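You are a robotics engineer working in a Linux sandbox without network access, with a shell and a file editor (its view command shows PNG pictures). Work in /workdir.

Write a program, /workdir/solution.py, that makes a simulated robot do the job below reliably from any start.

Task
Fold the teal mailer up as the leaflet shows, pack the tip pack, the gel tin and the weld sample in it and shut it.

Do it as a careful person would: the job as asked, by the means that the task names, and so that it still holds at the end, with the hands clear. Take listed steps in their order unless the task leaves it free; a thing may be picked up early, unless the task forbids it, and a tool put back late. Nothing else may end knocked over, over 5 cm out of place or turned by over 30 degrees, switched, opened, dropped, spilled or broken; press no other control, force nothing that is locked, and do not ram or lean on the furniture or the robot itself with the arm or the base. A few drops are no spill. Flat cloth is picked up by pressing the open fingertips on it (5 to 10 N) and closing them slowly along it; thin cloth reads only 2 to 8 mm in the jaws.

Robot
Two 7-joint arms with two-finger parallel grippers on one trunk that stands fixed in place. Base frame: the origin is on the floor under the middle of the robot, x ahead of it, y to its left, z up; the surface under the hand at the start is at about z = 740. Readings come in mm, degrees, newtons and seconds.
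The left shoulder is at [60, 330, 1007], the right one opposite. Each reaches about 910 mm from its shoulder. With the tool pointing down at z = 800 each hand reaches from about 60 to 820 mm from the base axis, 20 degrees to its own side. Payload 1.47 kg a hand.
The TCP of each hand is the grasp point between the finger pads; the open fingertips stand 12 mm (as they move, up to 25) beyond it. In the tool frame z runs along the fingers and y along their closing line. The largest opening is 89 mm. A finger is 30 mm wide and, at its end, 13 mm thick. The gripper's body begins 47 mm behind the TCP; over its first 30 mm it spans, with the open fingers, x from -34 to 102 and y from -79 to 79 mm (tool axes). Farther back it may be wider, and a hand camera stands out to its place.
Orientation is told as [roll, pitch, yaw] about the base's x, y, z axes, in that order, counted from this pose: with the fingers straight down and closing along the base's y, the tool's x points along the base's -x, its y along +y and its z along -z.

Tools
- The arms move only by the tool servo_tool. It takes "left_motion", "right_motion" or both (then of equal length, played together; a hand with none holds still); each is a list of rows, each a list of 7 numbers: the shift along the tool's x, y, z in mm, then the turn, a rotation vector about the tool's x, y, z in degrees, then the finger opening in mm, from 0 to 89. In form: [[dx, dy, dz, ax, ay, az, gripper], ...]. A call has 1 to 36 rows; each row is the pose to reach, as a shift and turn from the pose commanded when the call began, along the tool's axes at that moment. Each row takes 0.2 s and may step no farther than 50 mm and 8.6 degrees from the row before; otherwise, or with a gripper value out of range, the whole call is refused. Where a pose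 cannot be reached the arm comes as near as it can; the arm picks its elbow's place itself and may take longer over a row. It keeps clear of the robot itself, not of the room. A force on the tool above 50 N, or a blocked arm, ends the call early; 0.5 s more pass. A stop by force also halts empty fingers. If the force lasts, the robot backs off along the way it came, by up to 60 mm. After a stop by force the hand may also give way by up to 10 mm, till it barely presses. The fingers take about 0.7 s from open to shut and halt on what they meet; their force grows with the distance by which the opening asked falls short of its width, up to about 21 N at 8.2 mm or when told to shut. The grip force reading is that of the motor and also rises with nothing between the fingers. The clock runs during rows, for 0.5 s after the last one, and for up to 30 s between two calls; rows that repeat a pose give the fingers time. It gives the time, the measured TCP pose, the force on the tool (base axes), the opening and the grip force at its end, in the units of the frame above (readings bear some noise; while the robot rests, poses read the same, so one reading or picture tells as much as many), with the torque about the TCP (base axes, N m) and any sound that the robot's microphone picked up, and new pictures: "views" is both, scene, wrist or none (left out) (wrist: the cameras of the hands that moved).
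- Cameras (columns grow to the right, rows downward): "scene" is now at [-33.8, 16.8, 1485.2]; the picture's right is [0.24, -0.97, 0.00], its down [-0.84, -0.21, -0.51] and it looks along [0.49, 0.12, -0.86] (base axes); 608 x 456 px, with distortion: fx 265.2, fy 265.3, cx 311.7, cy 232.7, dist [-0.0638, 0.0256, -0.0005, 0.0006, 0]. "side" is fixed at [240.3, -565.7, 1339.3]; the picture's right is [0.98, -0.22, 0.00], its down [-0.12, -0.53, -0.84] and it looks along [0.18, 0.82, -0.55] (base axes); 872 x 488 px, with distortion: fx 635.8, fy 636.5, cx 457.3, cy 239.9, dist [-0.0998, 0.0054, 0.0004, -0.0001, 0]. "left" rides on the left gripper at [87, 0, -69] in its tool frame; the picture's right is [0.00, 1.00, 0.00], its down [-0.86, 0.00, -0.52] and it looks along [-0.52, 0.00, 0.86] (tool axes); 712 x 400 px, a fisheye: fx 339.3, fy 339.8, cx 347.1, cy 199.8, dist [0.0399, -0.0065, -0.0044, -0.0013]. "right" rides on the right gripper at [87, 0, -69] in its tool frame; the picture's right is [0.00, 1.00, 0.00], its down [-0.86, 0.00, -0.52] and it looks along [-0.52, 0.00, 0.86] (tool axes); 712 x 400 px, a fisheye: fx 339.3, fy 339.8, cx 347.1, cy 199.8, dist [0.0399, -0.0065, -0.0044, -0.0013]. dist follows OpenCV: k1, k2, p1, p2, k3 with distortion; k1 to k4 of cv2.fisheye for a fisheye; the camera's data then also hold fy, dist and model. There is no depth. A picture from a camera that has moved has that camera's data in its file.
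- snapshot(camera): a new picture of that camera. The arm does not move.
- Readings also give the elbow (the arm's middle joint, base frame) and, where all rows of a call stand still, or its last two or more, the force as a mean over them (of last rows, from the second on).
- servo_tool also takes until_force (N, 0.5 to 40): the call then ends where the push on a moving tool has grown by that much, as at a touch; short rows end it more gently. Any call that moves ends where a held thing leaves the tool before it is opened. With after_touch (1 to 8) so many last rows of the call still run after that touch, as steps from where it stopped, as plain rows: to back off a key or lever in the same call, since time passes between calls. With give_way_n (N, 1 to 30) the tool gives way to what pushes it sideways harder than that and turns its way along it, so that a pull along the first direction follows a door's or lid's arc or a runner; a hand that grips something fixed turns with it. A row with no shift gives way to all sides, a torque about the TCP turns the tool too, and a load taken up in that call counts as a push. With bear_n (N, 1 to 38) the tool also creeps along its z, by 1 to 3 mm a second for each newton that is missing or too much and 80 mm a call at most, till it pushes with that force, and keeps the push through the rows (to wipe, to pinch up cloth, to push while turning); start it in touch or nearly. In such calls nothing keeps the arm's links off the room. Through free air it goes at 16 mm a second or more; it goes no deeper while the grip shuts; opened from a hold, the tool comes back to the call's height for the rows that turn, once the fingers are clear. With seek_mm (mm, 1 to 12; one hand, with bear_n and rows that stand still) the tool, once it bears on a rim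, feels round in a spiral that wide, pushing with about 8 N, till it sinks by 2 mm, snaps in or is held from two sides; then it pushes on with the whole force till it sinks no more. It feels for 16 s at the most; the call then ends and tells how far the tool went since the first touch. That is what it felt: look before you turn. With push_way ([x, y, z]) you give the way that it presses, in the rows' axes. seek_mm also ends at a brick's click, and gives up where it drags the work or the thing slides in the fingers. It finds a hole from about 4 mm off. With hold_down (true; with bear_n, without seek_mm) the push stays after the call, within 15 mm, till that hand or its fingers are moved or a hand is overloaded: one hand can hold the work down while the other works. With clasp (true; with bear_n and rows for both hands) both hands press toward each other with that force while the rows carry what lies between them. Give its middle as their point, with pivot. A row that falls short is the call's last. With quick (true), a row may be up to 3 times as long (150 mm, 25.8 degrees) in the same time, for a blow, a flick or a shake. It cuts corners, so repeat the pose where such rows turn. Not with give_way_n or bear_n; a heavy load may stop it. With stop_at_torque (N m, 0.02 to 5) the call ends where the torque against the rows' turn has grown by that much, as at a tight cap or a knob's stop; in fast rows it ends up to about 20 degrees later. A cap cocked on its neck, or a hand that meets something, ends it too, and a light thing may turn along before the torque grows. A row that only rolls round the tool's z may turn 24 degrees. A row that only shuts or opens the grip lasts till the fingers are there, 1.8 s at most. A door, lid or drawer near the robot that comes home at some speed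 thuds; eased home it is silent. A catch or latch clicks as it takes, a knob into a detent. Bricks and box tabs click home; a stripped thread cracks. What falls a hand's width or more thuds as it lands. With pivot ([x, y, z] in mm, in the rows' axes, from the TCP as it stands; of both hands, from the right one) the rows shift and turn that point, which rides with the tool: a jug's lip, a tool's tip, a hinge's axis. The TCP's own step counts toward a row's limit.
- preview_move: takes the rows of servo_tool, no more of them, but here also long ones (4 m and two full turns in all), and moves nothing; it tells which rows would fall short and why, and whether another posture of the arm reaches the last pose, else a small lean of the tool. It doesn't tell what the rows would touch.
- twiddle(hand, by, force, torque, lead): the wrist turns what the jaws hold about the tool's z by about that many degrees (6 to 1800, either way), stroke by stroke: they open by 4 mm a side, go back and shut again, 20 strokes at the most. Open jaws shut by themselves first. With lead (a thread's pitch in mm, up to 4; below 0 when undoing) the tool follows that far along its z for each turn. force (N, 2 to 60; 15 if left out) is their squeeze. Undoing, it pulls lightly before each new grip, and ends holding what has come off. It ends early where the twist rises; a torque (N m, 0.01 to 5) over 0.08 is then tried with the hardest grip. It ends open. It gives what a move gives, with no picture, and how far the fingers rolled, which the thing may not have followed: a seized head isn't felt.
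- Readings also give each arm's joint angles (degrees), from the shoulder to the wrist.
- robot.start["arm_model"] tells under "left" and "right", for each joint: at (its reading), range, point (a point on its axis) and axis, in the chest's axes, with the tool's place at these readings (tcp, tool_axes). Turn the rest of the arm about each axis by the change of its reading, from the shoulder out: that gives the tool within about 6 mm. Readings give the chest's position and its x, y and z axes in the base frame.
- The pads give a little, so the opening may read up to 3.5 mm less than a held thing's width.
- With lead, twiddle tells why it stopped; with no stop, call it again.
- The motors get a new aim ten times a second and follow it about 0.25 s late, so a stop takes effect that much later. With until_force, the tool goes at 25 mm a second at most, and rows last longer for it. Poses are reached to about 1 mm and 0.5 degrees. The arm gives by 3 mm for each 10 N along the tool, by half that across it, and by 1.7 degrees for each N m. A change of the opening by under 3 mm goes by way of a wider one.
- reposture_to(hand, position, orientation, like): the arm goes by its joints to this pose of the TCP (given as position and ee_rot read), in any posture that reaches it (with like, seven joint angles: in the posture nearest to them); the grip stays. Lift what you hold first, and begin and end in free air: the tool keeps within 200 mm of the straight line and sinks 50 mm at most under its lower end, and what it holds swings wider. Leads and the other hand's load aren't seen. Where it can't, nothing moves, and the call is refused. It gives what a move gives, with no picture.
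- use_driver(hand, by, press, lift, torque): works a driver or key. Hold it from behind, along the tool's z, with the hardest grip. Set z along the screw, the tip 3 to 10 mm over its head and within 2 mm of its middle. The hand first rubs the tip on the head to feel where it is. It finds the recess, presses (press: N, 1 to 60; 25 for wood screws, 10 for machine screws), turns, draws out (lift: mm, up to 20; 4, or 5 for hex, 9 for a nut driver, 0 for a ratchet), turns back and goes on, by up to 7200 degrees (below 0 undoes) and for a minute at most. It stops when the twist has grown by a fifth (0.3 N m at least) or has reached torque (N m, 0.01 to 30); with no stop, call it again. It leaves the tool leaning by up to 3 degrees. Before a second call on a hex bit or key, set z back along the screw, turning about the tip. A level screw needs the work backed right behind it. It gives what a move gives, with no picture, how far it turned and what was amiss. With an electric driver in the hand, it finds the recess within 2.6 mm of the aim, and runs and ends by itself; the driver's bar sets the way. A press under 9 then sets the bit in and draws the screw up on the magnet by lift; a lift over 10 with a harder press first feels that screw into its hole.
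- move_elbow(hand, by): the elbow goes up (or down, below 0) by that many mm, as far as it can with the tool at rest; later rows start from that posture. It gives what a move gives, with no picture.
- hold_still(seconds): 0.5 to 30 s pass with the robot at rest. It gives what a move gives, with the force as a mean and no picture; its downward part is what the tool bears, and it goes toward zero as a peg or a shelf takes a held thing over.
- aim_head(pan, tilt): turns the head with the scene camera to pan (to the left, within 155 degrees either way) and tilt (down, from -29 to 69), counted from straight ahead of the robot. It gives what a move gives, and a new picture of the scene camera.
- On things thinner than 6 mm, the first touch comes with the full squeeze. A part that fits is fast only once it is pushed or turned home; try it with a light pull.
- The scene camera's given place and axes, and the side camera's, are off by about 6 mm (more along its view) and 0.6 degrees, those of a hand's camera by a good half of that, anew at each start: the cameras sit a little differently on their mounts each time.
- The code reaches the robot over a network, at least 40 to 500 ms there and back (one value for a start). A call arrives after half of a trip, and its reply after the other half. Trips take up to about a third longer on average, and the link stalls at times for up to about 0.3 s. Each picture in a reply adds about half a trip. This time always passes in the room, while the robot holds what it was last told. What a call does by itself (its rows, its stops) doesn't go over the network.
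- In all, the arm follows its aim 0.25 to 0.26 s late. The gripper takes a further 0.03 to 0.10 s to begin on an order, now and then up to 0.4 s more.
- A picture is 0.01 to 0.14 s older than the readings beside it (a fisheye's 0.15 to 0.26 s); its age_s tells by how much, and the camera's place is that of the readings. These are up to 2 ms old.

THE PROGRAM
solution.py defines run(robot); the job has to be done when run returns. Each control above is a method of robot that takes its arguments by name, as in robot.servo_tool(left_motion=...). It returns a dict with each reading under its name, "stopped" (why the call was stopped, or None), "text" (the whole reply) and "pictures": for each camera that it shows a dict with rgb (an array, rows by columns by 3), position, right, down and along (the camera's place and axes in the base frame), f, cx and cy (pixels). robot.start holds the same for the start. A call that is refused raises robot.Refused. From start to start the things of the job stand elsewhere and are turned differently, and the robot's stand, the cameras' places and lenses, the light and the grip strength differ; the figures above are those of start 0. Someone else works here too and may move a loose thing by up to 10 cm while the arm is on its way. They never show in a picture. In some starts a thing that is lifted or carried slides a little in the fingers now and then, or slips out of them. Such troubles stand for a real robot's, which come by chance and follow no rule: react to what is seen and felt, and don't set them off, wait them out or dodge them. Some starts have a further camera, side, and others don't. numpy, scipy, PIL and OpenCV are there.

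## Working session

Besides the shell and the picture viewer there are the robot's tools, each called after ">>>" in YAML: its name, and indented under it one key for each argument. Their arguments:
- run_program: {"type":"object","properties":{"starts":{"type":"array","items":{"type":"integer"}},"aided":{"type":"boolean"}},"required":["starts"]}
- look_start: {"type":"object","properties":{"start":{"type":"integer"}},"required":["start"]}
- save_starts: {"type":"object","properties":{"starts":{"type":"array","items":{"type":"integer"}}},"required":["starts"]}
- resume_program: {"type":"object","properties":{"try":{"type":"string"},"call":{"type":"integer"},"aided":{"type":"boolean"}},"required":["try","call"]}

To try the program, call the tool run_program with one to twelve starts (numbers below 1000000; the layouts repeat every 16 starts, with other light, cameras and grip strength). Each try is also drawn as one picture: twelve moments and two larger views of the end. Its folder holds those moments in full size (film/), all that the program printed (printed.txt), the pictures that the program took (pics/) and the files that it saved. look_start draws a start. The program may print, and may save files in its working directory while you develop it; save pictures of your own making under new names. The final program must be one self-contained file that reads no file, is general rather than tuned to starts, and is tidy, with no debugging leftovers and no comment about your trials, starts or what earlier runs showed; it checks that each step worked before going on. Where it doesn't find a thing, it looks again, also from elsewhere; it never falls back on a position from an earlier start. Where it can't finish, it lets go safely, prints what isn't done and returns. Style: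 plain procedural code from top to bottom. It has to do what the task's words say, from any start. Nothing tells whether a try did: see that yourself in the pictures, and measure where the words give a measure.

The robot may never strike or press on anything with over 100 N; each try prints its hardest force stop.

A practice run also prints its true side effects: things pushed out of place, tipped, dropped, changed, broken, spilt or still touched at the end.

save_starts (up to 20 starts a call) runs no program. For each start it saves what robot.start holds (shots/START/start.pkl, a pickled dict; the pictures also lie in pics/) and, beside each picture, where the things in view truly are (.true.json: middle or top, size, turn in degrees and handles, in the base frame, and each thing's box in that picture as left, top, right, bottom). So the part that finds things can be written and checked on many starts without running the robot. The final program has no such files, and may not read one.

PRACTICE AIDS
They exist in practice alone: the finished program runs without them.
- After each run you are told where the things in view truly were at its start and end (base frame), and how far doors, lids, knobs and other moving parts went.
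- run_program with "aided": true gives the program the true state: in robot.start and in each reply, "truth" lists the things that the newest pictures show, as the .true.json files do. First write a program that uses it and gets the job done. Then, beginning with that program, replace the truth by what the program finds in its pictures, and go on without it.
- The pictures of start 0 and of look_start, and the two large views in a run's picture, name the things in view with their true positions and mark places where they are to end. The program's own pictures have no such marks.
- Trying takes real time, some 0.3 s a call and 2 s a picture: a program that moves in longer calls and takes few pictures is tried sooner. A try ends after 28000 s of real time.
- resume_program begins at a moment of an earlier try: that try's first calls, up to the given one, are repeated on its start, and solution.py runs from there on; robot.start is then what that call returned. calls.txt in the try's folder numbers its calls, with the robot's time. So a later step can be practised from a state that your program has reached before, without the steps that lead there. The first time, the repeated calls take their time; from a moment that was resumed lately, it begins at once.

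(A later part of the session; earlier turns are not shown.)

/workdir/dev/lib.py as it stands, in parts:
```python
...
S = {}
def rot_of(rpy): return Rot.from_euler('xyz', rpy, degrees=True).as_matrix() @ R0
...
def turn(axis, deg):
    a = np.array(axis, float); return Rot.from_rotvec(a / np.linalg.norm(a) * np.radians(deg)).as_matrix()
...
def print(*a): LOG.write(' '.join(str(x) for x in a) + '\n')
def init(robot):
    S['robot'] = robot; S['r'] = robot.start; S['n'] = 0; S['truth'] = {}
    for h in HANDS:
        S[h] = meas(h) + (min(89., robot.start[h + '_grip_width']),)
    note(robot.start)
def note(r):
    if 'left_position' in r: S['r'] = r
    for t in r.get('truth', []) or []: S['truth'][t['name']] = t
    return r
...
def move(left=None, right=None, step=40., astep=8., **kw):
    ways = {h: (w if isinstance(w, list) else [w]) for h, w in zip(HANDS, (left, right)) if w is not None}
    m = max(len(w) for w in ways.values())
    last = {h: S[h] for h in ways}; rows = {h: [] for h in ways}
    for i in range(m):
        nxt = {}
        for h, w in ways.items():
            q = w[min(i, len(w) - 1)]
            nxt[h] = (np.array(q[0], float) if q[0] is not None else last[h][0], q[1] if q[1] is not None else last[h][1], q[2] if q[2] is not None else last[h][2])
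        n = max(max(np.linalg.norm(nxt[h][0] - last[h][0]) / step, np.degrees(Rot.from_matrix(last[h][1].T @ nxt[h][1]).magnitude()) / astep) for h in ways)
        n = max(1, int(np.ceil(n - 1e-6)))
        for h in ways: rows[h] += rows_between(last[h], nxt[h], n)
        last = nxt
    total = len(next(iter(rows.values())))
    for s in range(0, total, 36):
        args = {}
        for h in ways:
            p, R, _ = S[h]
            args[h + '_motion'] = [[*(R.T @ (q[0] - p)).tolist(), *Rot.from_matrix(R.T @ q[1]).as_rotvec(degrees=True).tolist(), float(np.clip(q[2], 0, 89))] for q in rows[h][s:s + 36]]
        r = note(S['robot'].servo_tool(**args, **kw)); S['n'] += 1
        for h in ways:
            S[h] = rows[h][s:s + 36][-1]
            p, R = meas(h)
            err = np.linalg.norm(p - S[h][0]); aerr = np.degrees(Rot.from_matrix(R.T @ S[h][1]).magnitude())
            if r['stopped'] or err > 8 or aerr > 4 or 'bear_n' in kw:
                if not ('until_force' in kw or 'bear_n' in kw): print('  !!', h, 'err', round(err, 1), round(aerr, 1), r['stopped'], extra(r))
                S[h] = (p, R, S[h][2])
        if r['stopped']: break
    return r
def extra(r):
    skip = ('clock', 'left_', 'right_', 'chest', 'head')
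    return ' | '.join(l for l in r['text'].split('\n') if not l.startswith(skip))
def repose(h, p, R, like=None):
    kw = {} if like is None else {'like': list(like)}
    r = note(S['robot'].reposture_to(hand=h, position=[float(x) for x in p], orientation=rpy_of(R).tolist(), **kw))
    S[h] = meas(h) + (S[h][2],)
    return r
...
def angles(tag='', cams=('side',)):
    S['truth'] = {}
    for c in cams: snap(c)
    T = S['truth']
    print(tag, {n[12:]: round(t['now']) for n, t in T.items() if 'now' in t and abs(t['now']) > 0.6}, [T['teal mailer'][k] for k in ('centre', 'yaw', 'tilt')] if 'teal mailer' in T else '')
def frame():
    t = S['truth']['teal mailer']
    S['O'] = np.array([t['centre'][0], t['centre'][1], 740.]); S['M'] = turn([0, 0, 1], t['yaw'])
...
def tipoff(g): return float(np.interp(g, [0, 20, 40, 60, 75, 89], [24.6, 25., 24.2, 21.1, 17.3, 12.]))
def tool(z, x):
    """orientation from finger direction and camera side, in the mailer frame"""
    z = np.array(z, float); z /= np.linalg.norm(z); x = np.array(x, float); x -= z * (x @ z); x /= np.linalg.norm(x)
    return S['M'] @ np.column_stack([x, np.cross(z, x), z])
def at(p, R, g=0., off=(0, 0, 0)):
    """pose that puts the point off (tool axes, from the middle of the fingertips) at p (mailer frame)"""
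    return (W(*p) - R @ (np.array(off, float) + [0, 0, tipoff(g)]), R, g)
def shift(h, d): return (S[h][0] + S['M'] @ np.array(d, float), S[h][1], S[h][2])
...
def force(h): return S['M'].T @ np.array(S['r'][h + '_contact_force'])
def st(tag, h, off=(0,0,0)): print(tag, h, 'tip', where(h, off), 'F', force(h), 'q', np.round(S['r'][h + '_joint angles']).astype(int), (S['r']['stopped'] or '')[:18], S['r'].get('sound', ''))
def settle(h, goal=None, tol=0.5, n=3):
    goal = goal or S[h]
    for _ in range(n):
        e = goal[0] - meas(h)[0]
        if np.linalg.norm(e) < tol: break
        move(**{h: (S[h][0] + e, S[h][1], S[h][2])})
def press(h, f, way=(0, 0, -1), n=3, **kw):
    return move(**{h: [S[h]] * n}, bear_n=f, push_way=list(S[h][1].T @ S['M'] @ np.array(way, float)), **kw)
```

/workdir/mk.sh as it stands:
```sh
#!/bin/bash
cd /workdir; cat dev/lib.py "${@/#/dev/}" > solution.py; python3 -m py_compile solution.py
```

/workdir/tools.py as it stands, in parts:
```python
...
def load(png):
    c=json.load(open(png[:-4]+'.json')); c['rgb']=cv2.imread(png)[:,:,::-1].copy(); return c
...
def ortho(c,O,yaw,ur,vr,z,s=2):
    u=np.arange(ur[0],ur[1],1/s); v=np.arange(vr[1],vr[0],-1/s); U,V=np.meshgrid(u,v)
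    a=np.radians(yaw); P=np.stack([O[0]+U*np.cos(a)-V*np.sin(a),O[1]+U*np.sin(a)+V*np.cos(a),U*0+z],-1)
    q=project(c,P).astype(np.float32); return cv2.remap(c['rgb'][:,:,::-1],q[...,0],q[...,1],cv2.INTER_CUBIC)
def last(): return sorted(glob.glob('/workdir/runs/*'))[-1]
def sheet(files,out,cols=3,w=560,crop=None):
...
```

```bash
cd /workdir && ./lg; python3 -c "
from tools import *
sheet(sorted(glob.glob(last()+'/pics/*left.png'))[1:],'tmp/a.png',2,800)"
```

```text
== /workdir/runs/005_start0
y 0 [59.8  1.   2.9] [ 1.7 -0.6  2.5] [0.0, 0.01, 0.03] [45.7, 42.1, 11.9, 91.6, -11.1, 47.4, -122.0]
y 4 [60.7 -0.1  3. ] [ 1.  -0.8  2.3] [-0.05, 0.01, 0.02] [42.3, 40.2, 14.4, 96.3, -9.6, 41.8, -123.6]
y 10 [59.  -0.6  3.6] [0.  0.1 2.6] [-0.03, 0.05, -0.01] [37.7, 38.2, 17.7, 102.7, -7.4, 32.9, -127.1]
y 20 [60.3  0.7  5. ] [ 0.6 -0.9  3.5] [-0.01, 0.02, -0.02] [28.6, 37.3, 24.9, 110.6, -0.8, 21.0, -136.1]
y 30 [60.1 -1.   6.6] [ 0.4 -0.4  2.4] [0.03, 0.02, 0.0] [16.7, 39.8, 36.0, 117.2, 5.8, 9.4, -147.6]
y 40 [60.8  1.5  7.9] [0.1 0.3 2.7] [0.01, -0.05, 0.0] [1.3, 49.2, 49.2, 121.5, 2.6, -0.1, -154.9]
y 48 [59.7 -0.6  9. ] [-0.  -0.7  3.9] [0.05, 0.03, -0.02] [-7.1, 58.4, 55.5, 123.9, -2.4, -5.7, -159.1]
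  !! right err 16.3 53.1 None right hand out of reach, approached as far as the arm can: row 10 (row 10: joint 7 at its end (1 is at the shoulder); short by 2.0 mm and 6.0 degrees) | right joints allow a turn about the tool's z of: [360.0, 0.0]
  !! right err 40.9 53.1 None right hand out of reach, approached as far as the arm can: row 1 (row 1: joint 7 at its end (1 is at the shoulder); short by 5.0 mm and 8.0 degrees) | right joints allow a turn about the tool's z of: [360.0, 0.0]
x -55 [ 62.2 -10.   42.5] [ 0.6 -0.1  0. ] [-0.01, -0.02, 0.01] [43.0, 75.5, 39.8, 28.2, -27.3, 105.7, -174.0]
  !! right err 18.9 52.2 None right hand out of reach, approached as far as the arm can: row 1 (row 1: joint 7 at its end (1 is at the shoulder); short by 2.0 mm and 7.0 degrees) | right joints allow a turn about the tool's z of: [360.0, 0.0]
  !! right err 19.6 44.3 None right hand out of reach, approached as far as the arm can: row 1 (row 1: joint 7 at its end (1 is at the shoulder); short by 4.0 mm and 7.0 degrees) | right joints allow a turn about the tool's z of: [360.0, 0.0]
  !! right err 27.8 43.3 None right hand out of reach, approached as far as the arm can: row 1 (row 1: joint 7 at its end (1 is at the shoulder); short by 4.0 mm and 7.0 degrees) | right joints allow a turn about the tool's z of: [360.0, 0.0]
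x -40 [ 65.5 -10.5  33.8] [-1.  -0.7  0. ] [0.0, 0.02, 0.04] [44.0, 76.5, 39.0, 27.2, -28.2, 106.1, -175.8]
  !! right err 27.0 41.8 None right hand out of reach, approached as far as the arm can: row 1 (row 1: joint 7 at its end (1 is at the shoulder); short by 5.0 mm and 6.0 degrees) | right joints allow a turn about the tool's z of: [360.0, 0.0]
  !! right err 23.0 30.5 None right hand out of reach, approached as far as the arm can: row 2 (row 2: joint 7 at its end (1 is at the shoulder); short by 7.0 mm and 8.0 degrees) | right joints allow a turn about the tool's z of: [350.0, 0.0]
  !! right err 18.3 26.9 None right hand out of reach, approached as far as the arm can: row 1 (row 1: joint 7 at its end (1 is at the shoulder); short by 4.0 mm and 4.0 degrees) | right joints allow a turn about the tool's z of: [350.0, 0.0]
x -25 [ 68.6 -12.2  25.9] [ 0.2 -0.  -0.5] [0.0, 0.0, -0.03] [34.8, 88.9, 96.8, 39.9, -87.9, 117.9, -174.5]
  !! right err 35.0 23.4 None right hand out of reach, approached as far as the arm can: row 1 (row 1: joint 7 at its end (1 is at the shoulder); short by 8.0 mm and 5.0 degrees) | right joints allow a turn about the tool's z of: [350.0, 0.0]
  !! right err 29.1 21.9 None right hand out of reach, approached as far as the arm can: row 1 (row 1: joint 7 at its end (1 is at the shoulder); short by 3.0 mm and 2.0 degrees) | right joints allow a turn about the tool's z of: [350.0, 0.0]
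  !! right err 12.1 20.7 None right hand out of reach, approached as far as the arm can: row 1 (row 1: joint 7 at its end (1 is at the shoulder); short by 4.0 mm and 6.0 degrees) | right joints allow a turn about the tool's z of: [350.0, 0.0]
x -10 [68.1 -9.6 21.4] [-0.6  0.2  0. ] [-0.01, 0.0, -0.01] [27.7, 91.0, 99.1, 53.8, -91.2, 115.7, -175.5]
  !! right err 39.0 18.3 None right hand out of reach, approached as far as the arm can: row 1 (row 1: joint 7 at its end (1 is at the shoulder); short by 11.0 mm and 6.0 degrees) | right joints allow a turn about the tool's z of: [350.0, 0.0]
  !! right err 35.9 20.5 None right hand out of reach, approached as far as the arm can: row 1 (row 1: joint 7 at its end (1 is at the shoulder); short by 11.0 mm and 6.0 degrees) | right joints allow a turn about the tool's z of: [350.0, 0.0]
  !! right err 6.8 19.3 None right hand out of reach, approached as far as the arm can: row 1 (row 1: joint 7 at its end (1 is at the shoulder); short by 2.0 mm and 6.0 degrees) | right joints allow a turn about the tool's z of: [350.0, 0.0]
x -4 [68.3 -7.2 14.7] [ 0.2 -0.6  0.5] [-0.01, 0.02, -0.02] [21.9, 92.2, 98.6, 63.2, -91.6, 111.8, -175.4]
  !! right err 44.6 16.9 None right hand out of reach, approached as far as the arm can: row 1 (row 1: joint 7 at its end (1 is at the shoulder); short by 14.0 mm and 5.0 degrees) | right joints allow a turn about the tool's z of: [350.0, 0.0]
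  !! right err 42.2 18.5 None right hand out of reach, approached as far as the arm can: row 1 (row 1: joint 7 at its end (1 is at the shoulder); short by 11.0 mm and 5.0 degrees) | right joints allow a turn about the tool's z of: [350.0, 0.0]
  !! right err 6.6 17.9 None right hand out of reach, approached as far as the arm can: row 1 (row 1: joint 7 at its end (1 is at the shoulder); short by 3.0 mm and 5.0 degrees) | right joints allow a turn about the tool's z of: [350.0, 0.0]
x 0 [69.2 -4.4  9.3] [-0.4  0.8  0.3] [0.02, 0.03, 0.01] [17.4, 93.1, 98.1, 70.1, -92.4, 108.4, -175.5]
  !! right err 49.2 15.8 None right hand out of reach, approached as far as the arm can: row 1 (row 1: joint 7 at its end (1 is at the shoulder); short by 15.0 mm and 5.0 degrees) | right joints allow a turn about the tool's z of: [350.0, 0.0]
  !! right err 47.0 18.2 None right hand out of reach, approached as far as the arm can: row 1 (row 1: joint 7 at its end (1 is at the shoulder); short by 14.0 mm and 6.0 degrees) | right joints allow a turn about the tool's z of: [350.0, 0.0]
  !! right err 9.6 17.3 None right hand out of reach, approached as far as the arm can: row 1 (row 1: joint 7 at its end (1 is at the shoulder); short by 3.0 mm and 5.0 degrees) | right joints allow a turn about the tool's z of: [350.0, 0.0]
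x 4 [68.7 -4.4  4.5] [ 0.9 -0.6  3.3] [0.02, -0.02, 0.01] [11.2, 89.4, 91.7, 78.8, -87.5, 98.5, -175.5]
  !! right err 56.0 13.2 None right hand out of reach, approached as far as the arm can: row 1 (row 1: joint 7 at its end (1 is at the shoulder); short by 26.0 mm and 6.0 degrees) | right joints allow a turn about the tool's z of: [350.0, 0.0]
  !! right err 51.5 17.5 None right hand out of reach, approached as far as the arm can: row 1 (row 1: joint 7 at its end (1 is at the shoulder); short by 16.0 mm and 5.0 degrees) | right joints allow a turn about the tool's z of: [350.0, 0.0]
  !! right err 11.9 14.5 None right hand out of reach, approached as far as the arm can: row 1 (row 1: joint 7 at its end (1 is at the shoulder); short by 3.0 mm and 3.0 degrees) | right joints allow a turn about the tool's z of: [350.0, 0.0]
x 10 [67.7 -3.3  3.1] [0.2 0.5 2.4] [0.0, -0.01, 0.0] [6.6, 91.4, 93.0, 85.1, -90.3, 95.0, -175.5]
  !! right err 55.7 13.6 None right hand out of reach, approached as far as the arm can: row 1 (row 1: joint 7 at its end (1 is at the shoulder); short by 25.0 mm and 6.0 degrees) | right joints allow a turn about the tool's z of: [350.0, 0.0]
  !! right err 50.4 21.2 None right hand out of reach, approached as far as the arm can: row 1 (row 1: joint 7 at its end (1 is at the shoulder); short by 15.0 mm and 6.0 degrees) | right joints allow a turn about the tool's z of: [350.0, 0.0]
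  !! right err 12.2 20.0 None right hand out of reach, approached as far as the arm can: row 1 (row 1: joint 7 at its end (1 is at the shoulder); short by 3.0 mm and 6.0 degrees) | right joints allow a turn about the tool's z of: [350.0, 0.0]
x 20 [66.9 -3.8  3.1] [ 1.3 -0.3  2.7] [-0.06, 0.01, -0.01] [2.2, 92.5, 92.9, 90.5, -91.5, 90.6, -175.7]
  !! right err 55.1 17.9 None right hand out of reach, approached as far as the arm can: row 1 (row 1: joint 7 at its end (1 is at the shoulder); short by 17.0 mm and 5.0 degrees) | right joints allow a turn about the tool's z of: [350.0, 0.0]
  !! right err 50.9 26.0 None right hand out of reach, approached as far as the arm can: row 1 (row 1: joint 7 at its end (1 is at the shoulder); short by 11.0 mm and 6.0 degrees) | right joints allow a turn about the tool's z of: [350.0, 0.0]
  !! right err 12.5 25.0 None right hand out of reach, approached as far as the arm can: row 1 (row 1: joint 7 at its end (1 is at the shoulder); short by 3.0 mm and 5.0 degrees) | right joints allow a turn about the tool's z of: [350.0, 0.0]
x 30 [66.3 -2.9  4.2] [0.3 0.2 3. ] [-0.07, -0.03, 0.0] [-1.7, 92.3, 91.6, 95.0, -91.9, 85.2, -175.5]
  !! right err 46.4 20.0 None right hand out of reach, approached as far as the arm can: row 1 (row 1: joint 7 at its end (1 is at the shoulder); short by 9.0 mm and 4.0 degrees) | right joints allow a turn about the tool's z of: [350.0, 0.0]
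  !! right err 149.6 11.8 None right hand out of reach, approached as far as the arm can: row 1 (row 1: joint 7 at its end (1 is at the shoulder); short by 32.0 mm and 3.0 degrees) | right joints allow a turn about the tool's z of: [350.0, 0.0]
  !! right err 143.1 11.4 None right hand out of reach, approached as far as the arm can: row 1 (row 1: joint 7 at its end (1 is at the shoulder); short by 31.0 mm and 3.0 degrees) | right joints allow a turn about the tool's z of: [350.0, 0.0]
(array([407.5, 155.8, 786.4]), array([[-0. , -1. , -0. ],
       [-1. ,  0. ,  0.2],
       [-0.2,  0. , -1. ]]))
  !! right err 127.5 11.0 None right hand out of reach, approached as far as the arm can: row 1 (row 1: joint 7 at its end (1 is at the shoulder); short by 30.0 mm and 3.0 degrees) | right joints allow a turn about the tool's z of: [350.0, 0.0]
(array([408.2, 153. , 790.5]), array([[-0. , -1. , -0. ],
       [-1. ,  0. ,  0.2],
       [-0.2,  0. , -1. ]]))
(array([413. ,  93.2, 914.5]), array([[-1. , -0.1, -0. ],
       [-0.1,  1. ,  0. ],
       [ 0. ,  0. , -1. ]]))
```

```bash
cd /workdir && python3 - <<'E'
s=open('dev/lib.py').read()
s=s.replace("r['stopped'], extra(r))","r['stopped'], extra(r)[:150])")
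open('dev/lib.py','w').write(s)
E
cat > dev/e5.py <<'E'
def pinch(B, phi, g, n):
    """B: inner tip edge of the standing finger (mailer frame); n: horizontal unit direction from B to the lifting finger"""
    n=np.array(n,float); a=np.radians(phi)
    d=n*np.cos(a)+np.array([0,0,np.sin(a)]); z=n*np.sin(a)-np.array([0,0,np.cos(a)])
    R=tool(z,[-1,0,0])
    return at(np.array(B)+d*g/2+[0,0,9*np.sin(a)*(phi>0)],R,g)
def run(robot):
    init(robot); frame()
    move(left=([420,520,1000],rot_of([0,0,0]),0))
    n=(0,-1,0); h='right'
    move(right=pinch((30,-33,60),-2,82,n)); move(right=pinch((30,-33,8),-2,82,n)); settle(h)
    move(right=pinch((30,-33,-2),-2,82,n),until_force=4,step=2); press(h,10,n=4); st('down',h)
    print(S['r']['right_ft_torque'], S['r']['right_ee_rot'])
    angles('down',('right',))
    move(right=[pinch((30,-35,1.2),-2,78,n),pinch((30,-37,1.2),-2,74,n),pinch((30,-38,1.2),-2,70,n)]+[pinch((30,-38,1.2),-2,70,n)]*2); st('squeeze',h); print(S['r']['right_grip_width'],S['r']['right_grip_force'])
    angles('sq',('right',))
    for phi,g in ((4,69),(10,68),(18,67),(26,65),(34,63)):
        move(right=pinch((30,-38,0.5),phi,g,n),astep=2); st('roll',h); print(S['r']['right_grip_width'],S['r']['right_grip_force'])
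        angles('roll',('right',))
    move(right=pinch((30,-38,0.5),34,89,n)); move(right=shift(h,(0,0,60)))
    angles('free',('right',))
E
./mk.sh e5.py
```

```text
(no output)
```

>>> run_program:
  starts: [0]
  aided: true

```text
start 0: the program ran to its end; ended at 31 s after 24 calls; force stops 0; side effects: none; picture: runs/006_start0/film.png
truly, at the start (base frame, mm): teal mailer middle [403.0, 233.0, 741.0], turned -86.0 degrees; tip pack middle [325.0, -50.0, 748.0], turned 165.0 degrees; teal mailer inside top [407.0, 234.0, 743.0], turned -86.0 degrees; gel tin middle [529.0, 3.0, 749.0], turned -124.0 degrees; weld sample middle [588.0, -79.0, 749.0], turned 147.0 degrees; teal mailer right inner wall middle [416.0, 48.0, 741.0], turned to -0.0 degrees (shut 90.0, open 0.0); teal mailer right wall top middle [414.0, 79.0, 741.0], turned to -0.0 degrees (shut 90.0, open 0.0); teal mailer right outer wall middle [412.0, 111.0, 741.0], turned to -0.0 degrees (shut 90.0, open 0.0); teal mailer right back ear middle [490.0, 127.0, 741.0], turned to 0.0 degrees (shut 90.0, open 0.0); teal mailer back wall middle [483.0, 239.0, 741.0], turned to -0.0 degrees (shut 90.0, open 0.0); teal mailer left back ear middle [474.0, 351.0, 741.0], turned to 0.0 degrees (shut 90.0, open 0.0); teal mailer left outer wall middle [394.0, 356.0, 741.0], turned to -0.0 degrees (shut 90.0, open 0.0); teal mailer right front ear middle [332.0, 116.0, 741.0], turned to -0.0 degrees (shut 90.0, open 0.0); teal mailer lid middle [562.0, 245.0, 741.0], turned to -0.0 degrees (shut 90.0, open 0.0); teal mailer left wall top middle [392.0, 388.0, 741.0], turned to -0.0 degrees (shut 90.0, open 0.0); teal mailer front wall middle [323.0, 228.0, 741.0], turned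 to 0.0 degrees (shut 90.0, open 0.0)
truly, at the end (base frame, mm): teal mailer middle [402.0, 233.0, 742.0], turned -86.0 degrees; tip pack middle [325.0, -50.0, 748.0], turned 165.0 degrees; teal mailer inside top [406.0, 233.0, 743.0], turned -86.0 degrees; gel tin middle [529.0, 3.0, 749.0], turned -124.0 degrees; weld sample middle [588.0, -79.0, 749.0], turned 147.0 degrees; teal mailer front wall middle [322.0, 227.0, 742.0], turned to 1.0 degrees (shut 90.0, open 0.0); teal mailer right front ear middle [330.0, 115.0, 742.0], turned to 0.0 degrees (shut 90.0, open 0.0); teal mailer right outer wall middle [410.0, 110.0, 742.0], turned to 0.1 degrees (shut 90.0, open 0.0); teal mailer right wall top middle [412.0, 78.0, 742.0], turned to -0.0 degrees (shut 90.0, open 0.0); teal mailer left front ear middle [315.0, 340.0, 742.0], turned to 0.0 degrees (shut 90.0, open 0.0); teal mailer back wall middle [482.0, 238.0, 742.0], turned to -0.0 degrees (shut 90.0, open 0.0); teal mailer left outer wall middle [394.0, 355.0, 742.0], turned to 0.0 degrees (shut 90.0, open 0.0); teal mailer right back ear middle [488.0, 126.0, 742.0], turned to 0.1 degrees (shut 90.0, open 0.0); teal mailer right inner wall middle [414.0, 47.0, 742.0], turned to -0.0 degrees (shut 90.0, open 0.0); teal mailer left wall top middle [391.0, 387.0, 742.0], turned to 0.0 degrees (shut 90.0, open 0.0); teal mailer left back ear middle [473.0, 350.0, 742.0], turned to 0.0 degrees (shut 90.0, open 0.0)
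truly, parts that move: teal mailer right inner wall turns from 90 (shut) to 0 (open) degrees: -0 at the start, -0 to -0 on the way, -0 at the end; teal mailer right wall top turns from 90 (shut) to 0 (open) degrees: -0 at the start, -0 to -0 on the way, -0 at the end; teal mailer right outer wall turns from 90 (shut) to 0 (open) degrees: -0 at the start, -0 to 0.1 on the way, 0.1 at the end; teal mailer right back ear turns from 90 (shut) to 0 (open) degrees: 0 at the start, 0 to 0.1 on the way, 0.1 at the end; teal mailer back wall turns from 90 (shut) to 0 (open) degrees: -0 at the start, -0 to -0 on the way, -0 at the end; teal mailer left back ear turns from 90 (shut) to 0 (open) degrees: 0 at the start, 0 to 0 on the way, 0 at the end; teal mailer left outer wall turns from 90 (shut) to 0 (open) degrees: -0 at the start, -0 to -0 on the way, 0 at the end; teal mailer right front ear turns from 90 (shut) to 0 (open) degrees: -0 at the start, -0 to -0 on the way, 0 at the end
```

```bash
cd /workdir && ./lg; python3 -c "
from tools import *
sheet(sorted(glob.glob(last()+'/pics/*right.png'))[1:],'tmp/a.png',3,500)"
```

```text
== /workdir/runs/006_start0
down right tip [ 29.4 -72.8   0.9] F [ 4.5 -0.9 10.1] q [ 57  39   7  98  -9  42 -25]  
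[-0.13, 0.18, 0.1] [1.8, 0.1, -85.8]
down {} [[403.0, 233.0, 741.0], -86.0, 0]
squeeze right tip [ 27.6 -74.5   0.6] F [ 3.  -3.6 10.8] q [ 57  39   7  98  -9  42 -25]  
72.9 5.4
sq {} [[401.0, 234.0, 741.0], -86.0, 0]
  !! right err 3.4 1.2 stopped in row 3 (right hand): the held thing left the tool; the commanded pose is now the measured one right joints allow a turn about the tool's z of: [230.0, -170.0] | stopped in row 3 (right hand): the held thing left the tool; the c
roll right tip [ 26.8 -71.2   4.9] F [ 0.8 -0.3  2. ] q [ 54  41  10  94  -5  47 -29] stopped in row 3 ( 
69.3 0.0
roll {'front wall': 1} [[404.0, 235.0, 741.0], -86.0, 0]
roll right tip [ 30.1 -69.4   9.6] F [-0.8 -0.3  3.8] q [ 49  43  13  89  -1  54 -34]  
69.2 0.8
roll {'front wall': 1} [[404.0, 233.0, 741.0], -86.0, 0]
roll right tip [ 30.4 -68.5  15.3] F [-1.   1.   3.5] q [ 46  48  15  81   3  63 -38]  
68.3 0.8
roll {'front wall': 1} [[404.0, 233.0, 741.0], -86.0, 0]
roll right tip [ 31.1 -65.3  19.3] F [ 1.5 -0.4  3.8] q [ 43  54  17  71   6  73 -41]  
65.7 0.3
roll {'front wall': 1} [[403.0, 232.0, 741.0], -86.0, 0]
roll right tip [ 31.6 -62.4  23.2] F [ 0.1 -0.   3.6] q [ 42  62  19  58   9  85 -42]  
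63.8 0.4
roll {'front wall': 1} [[403.0, 232.0, 741.0], -86.0, 0]
free {'front wall': 1} [[402.0, 233.0, 742.0], -86.0, 0]
```

View /workdir/tmp/a.png

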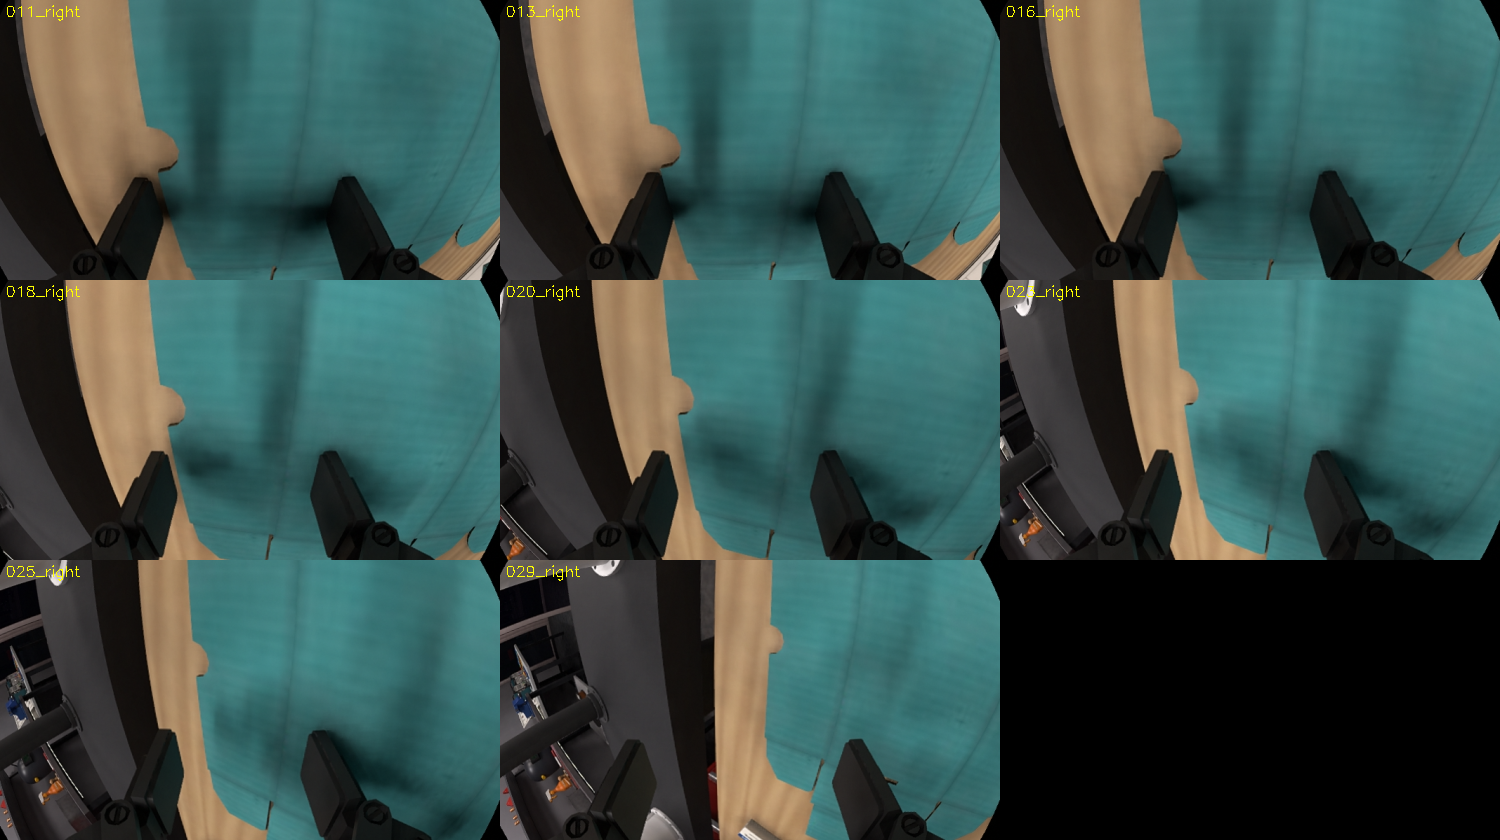

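```bash
cd /workdir && cat > dev/e6.py <<'E'
def pinch(B, phi, g, n):
    n=np.array(n,float); a=np.radians(phi)
    d=n*np.cos(a)+np.array([0,0,np.sin(a)]); z=n*np.sin(a)-np.array([0,0,np.cos(a)])
    R=tool(z,[-1,0,0])
    return at(np.array(B)+d*g/2+[0,0,7*np.sin(a)*(phi>0)],R,g)
def run(robot):
    init(robot); frame()
    move(left=([420,520,1000],rot_of([0,0,0]),0))
    n=(0,-1,0); h='right'
    def G(): return S['r']['right_grip_width'],S['r']['right_grip_force'],S['r']['right_ft_torque']
    move(right=pinch((40,-33,60),-2.5,82,n)); move(right=pinch((40,-33,8),-2.5,82,n)); settle(h)
    move(right=pinch((40,-33,3),-2.5,82,n),step=2); settle(h)
    move(right=pinch((40,-33,-3),-2.5,82,n),step=2); st('down',h); print(G())
    for g in (78,74,70,66):
        move(right=[(None,None,g)]*3); st('squeeze',h); print(G())
    angles('sq',('right',))
    p,R,g=S[h]; gw=G()[0]; piv=p+R@np.array([0,0,tipoff(gw)])+S['M']@np.array([0,gw/2+3,0])
    for phi in (2,4,6,9,12,16,20,26,34):
        T=turn(S['M']@[-1,0,0],phi)
        move(right=(piv+T@(p-piv),T@R,g-phi*phi/200),astep=1.5); st('roll',h); print(G())
        if phi in (4,12,20,34): angles('roll',('right',))
    move(right=[(None,None,89)]*3); move(right=shift(h,(0,0,60)))
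    angles('free',('right',))
E
./mk.sh e6.py
```

```text
(no output)
```

>>> run_program:
  starts: [0]
  aided: true

```text
start 0: the program ran to its end; ended at 43 s after 32 calls; force stops 0; side effects: none; picture: runs/007_start0/film.png
truly, at the start (base frame, mm): teal mailer middle [403.0, 233.0, 741.0], turned -86.0 degrees; tip pack middle [325.0, -50.0, 748.0], turned 165.0 degrees; teal mailer inside top [407.0, 234.0, 743.0], turned -86.0 degrees; gel tin middle [529.0, 3.0, 749.0], turned -124.0 degrees; weld sample middle [588.0, -79.0, 749.0], turned 147.0 degrees; teal mailer right inner wall middle [416.0, 48.0, 741.0], turned to -0.0 degrees (shut 90.0, open 0.0); teal mailer right wall top middle [414.0, 79.0, 741.0], turned to -0.0 degrees (shut 90.0, open 0.0); teal mailer right outer wall middle [412.0, 111.0, 741.0], turned to -0.0 degrees (shut 90.0, open 0.0); teal mailer right back ear middle [490.0, 127.0, 741.0], turned to 0.0 degrees (shut 90.0, open 0.0); teal mailer back wall middle [483.0, 239.0, 741.0], turned to -0.0 degrees (shut 90.0, open 0.0); teal mailer left back ear middle [474.0, 351.0, 741.0], turned to 0.0 degrees (shut 90.0, open 0.0); teal mailer left outer wall middle [394.0, 356.0, 741.0], turned to -0.0 degrees (shut 90.0, open 0.0); teal mailer right front ear middle [332.0, 116.0, 741.0], turned to -0.0 degrees (shut 90.0, open 0.0); teal mailer lid middle [562.0, 245.0, 741.0], turned to -0.0 degrees (shut 90.0, open 0.0); teal mailer left wall top middle [392.0, 388.0, 741.0], turned to -0.0 degrees (shut 90.0, open 0.0); teal mailer front wall middle [323.0, 228.0, 741.0], turned to 0.0 degrees (shut 90.0, open 0.0)
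truly, at the end (base frame, mm): teal mailer middle [400.0, 235.0, 741.0], turned -86.0 degrees; tip pack middle [325.0, -50.0, 748.0], turned 165.0 degrees; teal mailer inside top [404.0, 235.0, 743.0], turned -86.0 degrees; gel tin middle [529.0, 3.0, 749.0], turned -124.0 degrees; weld sample middle [588.0, -79.0, 749.0], turned 147.0 degrees; teal mailer front wall middle [320.0, 229.0, 742.0], turned to 0.1 degrees (shut 90.0, open 0.0); teal mailer right front ear middle [329.0, 117.0, 742.0], turned to 0.1 degrees (shut 90.0, open 0.0); teal mailer right outer wall middle [408.0, 113.0, 742.0], turned to 0.1 degrees (shut 90.0, open 0.0); teal mailer right wall top middle [411.0, 80.0, 742.0], turned to -0.0 degrees (shut 90.0, open 0.0); teal mailer back wall middle [480.0, 240.0, 742.0], turned to 0.0 degrees (shut 90.0, open 0.0); teal mailer right back ear middle [487.0, 128.0, 742.0], turned to 0.0 degrees (shut 90.0, open 0.0); teal mailer left front ear middle [313.0, 342.0, 742.0], turned to 0.0 degrees (shut 90.0, open 0.0); teal mailer right inner wall middle [413.0, 49.0, 742.0], turned to -0.0 degrees (shut 90.0, open 0.0); teal mailer left outer wall middle [392.0, 357.0, 742.0], turned to 0.0 degrees (shut 90.0, open 0.0); teal mailer left wall top middle [389.0, 389.0, 742.0], turned to 0.0 degrees (shut 90.0, open 0.0); teal mailer left back ear middle [471.0, 352.0, 742.0], turned to 0.0 degrees (shut 90.0, open 0.0)
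truly, parts that move: teal mailer right inner wall turns from 90 (shut) to 0 (open) degrees: -0 at the start, -0 to -0 on the way, -0 at the end; teal mailer right wall top turns from 90 (shut) to 0 (open) degrees: -0 at the start, -0 to -0 on the way, -0 at the end; teal mailer right outer wall turns from 90 (shut) to 0 (open) degrees: -0 at the start, -0 to 0.5 on the way, 0.1 at the end; teal mailer right back ear turns from 90 (shut) to 0 (open) degrees: 0 at the start, 0 to 0 on the way, 0 at the end; teal mailer back wall turns from 90 (shut) to 0 (open) degrees: -0 at the start, -0 to -0 on the way, 0 at the end; teal mailer left back ear turns from 90 (shut) to 0 (open) degrees: 0 at the start, 0 to 0 on the way, 0 at the end; teal mailer left outer wall turns from 90 (shut) to 0 (open) degrees: -0 at the start, -0 to 0.1 on the way, 0 at the end; teal mailer right front ear turns from 90 (shut) to 0 (open) degrees: -0 at the start, -0 to 0.1 on the way, 0.1 at the end
```

```bash
cd /workdir && ./lg
```

```text
== /workdir/runs/007_start0
down right tip [ 40.1 -74.3   0.9] F [ 3.3 -1.1  9.9] q [ 56  38   7 101  -9  41 -25]  
(84.5, 4.1, [-0.11, 0.24, -0.03])
squeeze right tip [ 39.5 -74.4   0.5] F [ 4.7 -3.1 12.7] q [ 56  38   7 101  -9  41 -25]  
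(81.1, 5.4, [-0.16, 0.44, 0.06])
  !! right err 8.2 0.7 None right joints allow a turn about the tool's z of: [240.0, -180.0]
squeeze right tip [ 38.8 -73.9   0.5] F [ 4.1 -2.6 15.5] q [ 56  38   7 101  -9  41 -25]  
(77.2, 5.9, [-0.08, 0.45, -0.01])
squeeze right tip [ 37.9 -74.4   0.7] F [ 3.6 -3.7 17.2] q [ 56  38   7 101  -9  41 -25]  
(72.9, 5.8, [-0.23, 0.52, 0.01])
squeeze right tip [ 37.5 -75.4   0.7] F [ 5.7 -5.4 18.1] q [ 56  38   7 101  -9  41 -25]  
(69.5, 10.4, [-0.14, 0.34, 0.05])
sq {} [[402.0, 235.0, 741.0], -86.0, 0]
roll right tip [ 37.2 -75.    0.6] F [ 2.9 -5.6 16. ] q [ 56  38   8 101  -9  41 -25]  
(70.0, 10.4, [-0.12, -0.4, -0.21])
roll right tip [ 37.1 -74.7   1.6] F [ 2.7 -5.5 15.2] q [ 56  38   7  99  -6  43 -28]  
(70.0, 11.2, [0.0, -0.49, -0.07])
roll {'front wall': 2} [[403.0, 235.0, 741.0], -86.0, 0]
roll right tip [ 36.9 -73.8   2.7] F [ 2.7 -3.3 14.4] q [ 54  39   8  98  -4  45 -30]  
(69.7, 9.9, [-0.02, -0.47, -0.06])
roll right tip [ 37.1 -73.3   4.5] F [ 2.1 -4.  14. ] q [ 52  40  10  96  -2  48 -32]  
(69.7, 9.9, [-0.05, -0.54, -0.07])
roll right tip [ 37.  -73.2   6. ] F [ 1.4 -3.1 12.5] q [ 51  41  11  93  -1  51 -34]  
(69.7, 9.4, [0.03, -0.62, -0.08])
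roll {'front wall': 11} [[404.0, 235.0, 741.0], -86.0, 0]
  !! right err 4.4 2.1 stopped in row 3 (right hand): the held thing left the tool; the commanded pose is now the measured one right joints allow a turn about the tool's z of: [240.0, -160.0] | stopped in row 3 (right hand): the held thing left the tool; the c
roll right tip [ 38.6 -67.6   7.8] F [-0.2 -0.6  1.1] q [ 48  43  13  90   2  55 -38] stopped in row 3 ( 
(73.0, 0.0, [0.0, -0.03, 0.0])
roll right tip [ 37.4 -68.7  14.2] F [1.2 1.7 4.6] q [ 46  46  14  84   4  62 -40]  
(65.1, 1.7, [0.01, -0.19, -0.02])
roll {} [[400.0, 235.0, 741.0], -87.0, 0]
roll right tip [ 37.4 -69.2  17.8] F [-0.2  2.1  6.1] q [ 44  50  16  77   7  69 -42]  
(63.7, 1.1, [-0.03, -0.25, 0.06])
roll right tip [ 38.1 -68.2  19.1] F [0.5 1.4 3.7] q [ 42  57  18  65   9  80 -43]  
(62.0, 0.4, [0.0, -0.11, 0.03])
roll {} [[395.0, 234.0, 741.0], -87.0, 0]
free {} [[400.0, 235.0, 741.0], -86.0, 0]
```

```bash
cd /workdir && python3 - <<'E'
from tools import *
ims=[]
for s in range(16):
    c=load(f'shots/{s}/pics/000_scene.png')
    o=ortho(c,(0,0),-90,(-750,450),(50,950),740,s=0.38)
    for x in range(100,951,100): 
        y=int((950-x)*.38); cv2.line(o,(0,y),(o.shape[1],y),(255,255,255) if x in(200,700) else (120,120,120),1) if x in (200,300,600,700) else None; cv2.putText(o,str(x),(0,y),0,.3,(0,255,255))
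    for yy in range(-400,701,200): cv2.putText(o,str(yy),(int((750-yy)*.38)-8,335),0,.3,(0,255,255))
    cv2.putText(o,str(s),(420,20),0,.6,(0,255,255),2); ims.append(o)
cv2.imwrite('tmp/a.png',np.vstack([np.hstack(ims[i:i+4]) for i in range(0,16,4)]))
E
```

```text
(no output)
```

View /workdir/tmp/a.png

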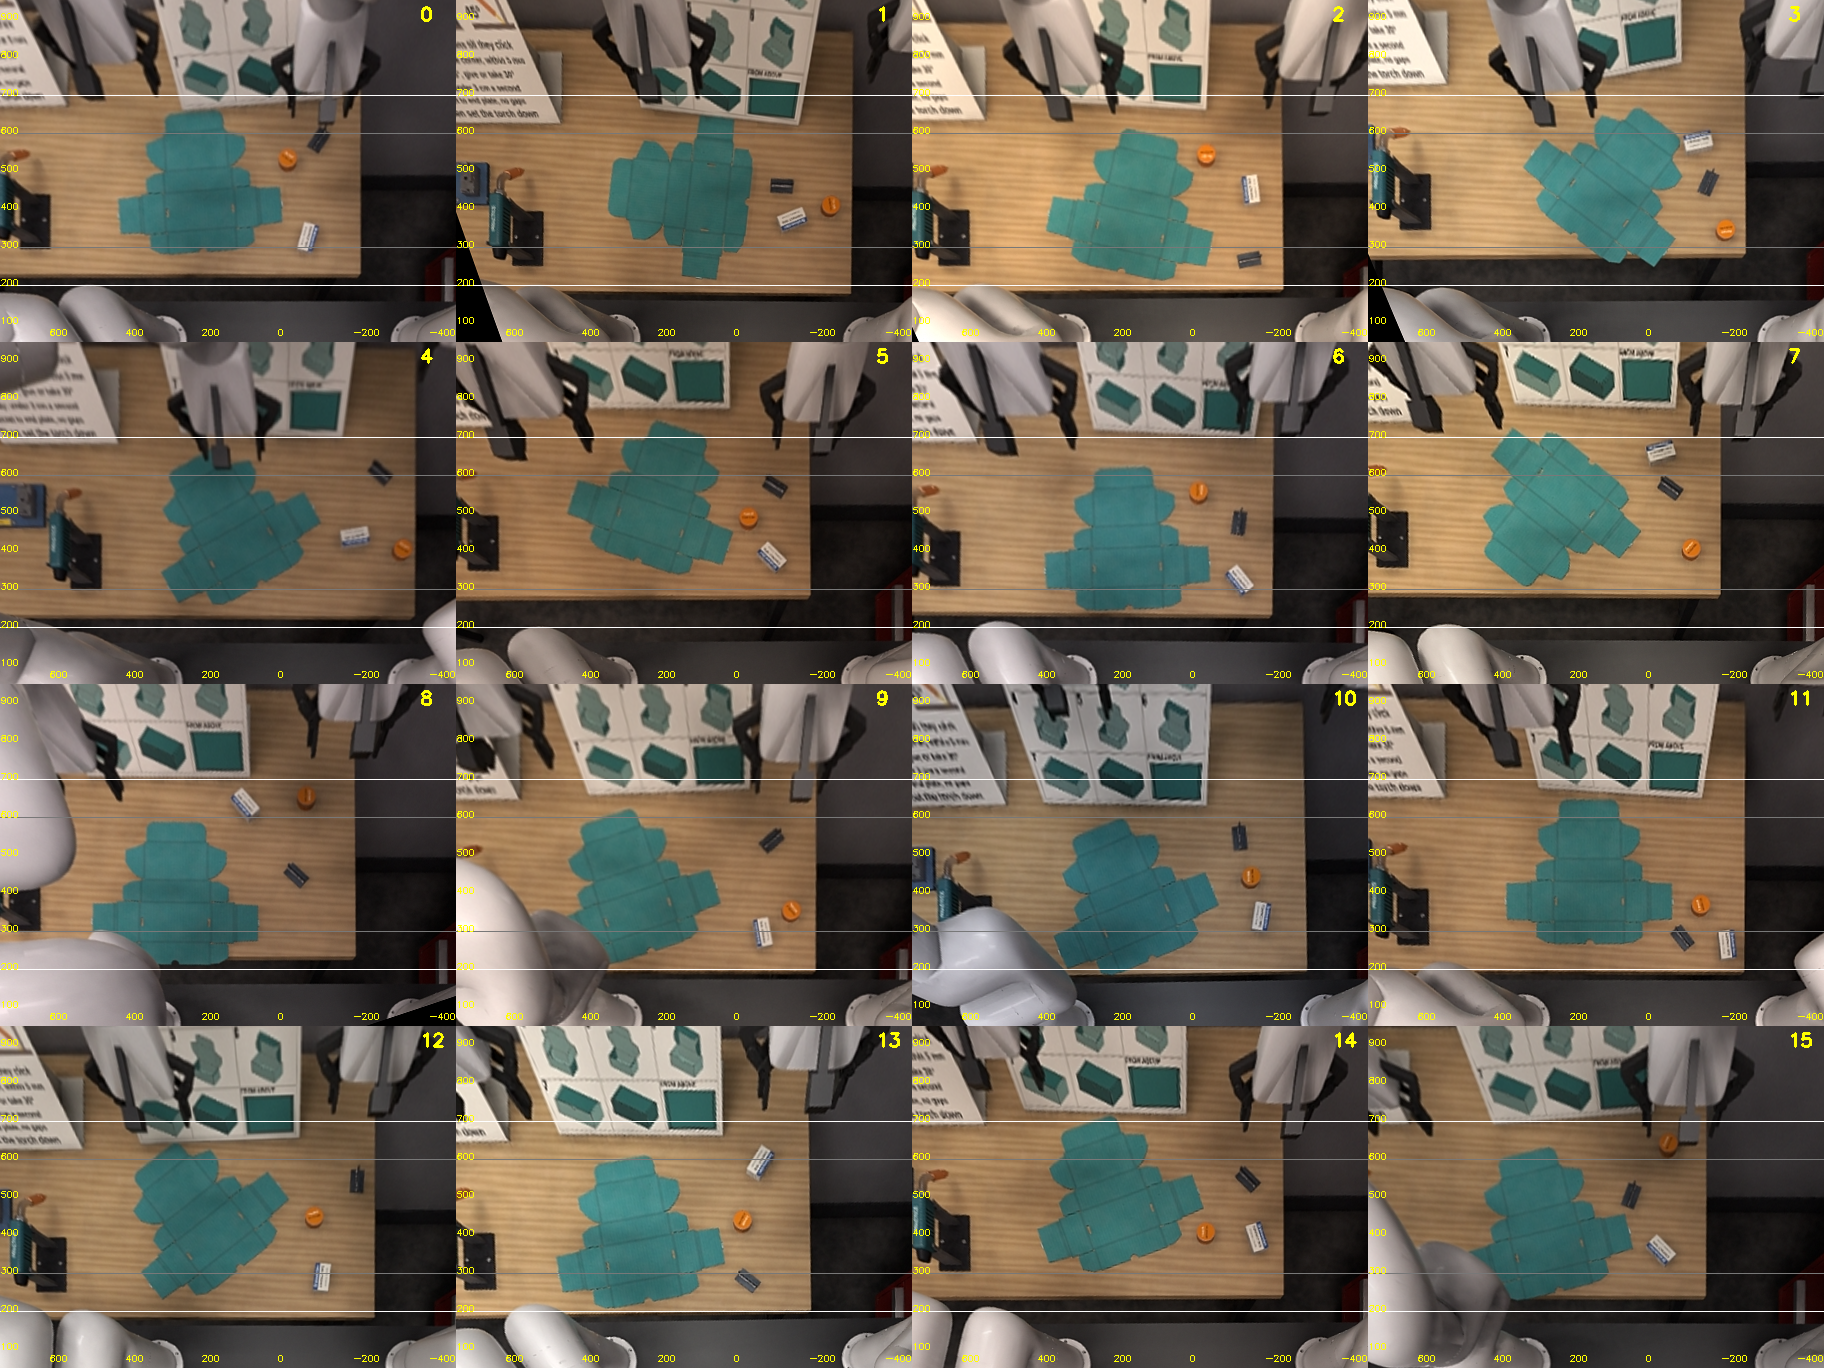

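```bash
cd /workdir && cat >> dev/lib.py <<'E'
def mean_force(h, s=1.5):
    r = note(S['robot'].hold_still(seconds=s)); return np.round(force(h), 2).tolist()
E
cat > dev/e7.py <<'E'
def run(robot):
    init(robot); frame()
    RL=tool([0.5,-0.2,-0.87],[0,1,0]); RR=tool([0,.6,-.8],[-1,0,0])
    repose('left',*at((-50,25,120),RL)[:2])
    move(left=at((-50,25,15),RL), right=at((120,-150,150),RR))
    move(left=at((-50,25,0),RL),until_force=5,step=3); press('left',6)
    move(left=(S['left'][0]+[-92,0,0],None,None),step=8); st('slid','left')
    press('left',15,hold_down=True)
    angles('slid',('side','left')); frame()
    h='right'
    move(right=at((50,-130,30),RR)); move(right=at((50,-130,-12),RR),step=10); move(right=at((50,-101,-12),RR),step=10); st('under',h); print(mean_force(h))
    def tip(a,r=45):
        a=np.radians(a); return at((50,-51.5-r*np.cos(a)-8*np.sin(a),1.3+r*np.sin(a)-8*np.cos(a)),RR)
    cur=0
    for a in (15,30,60,90,110,130,150):
        move(right=[tip(x) for x in np.arange(cur,a+1,5)]); print(a,mean_force(h)); angles('held',('right',))
        cur=max(0,a-70)
        move(right=[tip(x) for x in np.arange(a,cur-1,-5)]); print(cur,mean_force(h)); angles('free',('right',))
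    move(right=[tip(x) for x in np.arange(cur,19,-5)]);angles('free',('right',))
    robot.hold_still(seconds=25)
    angles('later',('right','side'))
E
./mk.sh e7.py
```

```text
(no output)
```

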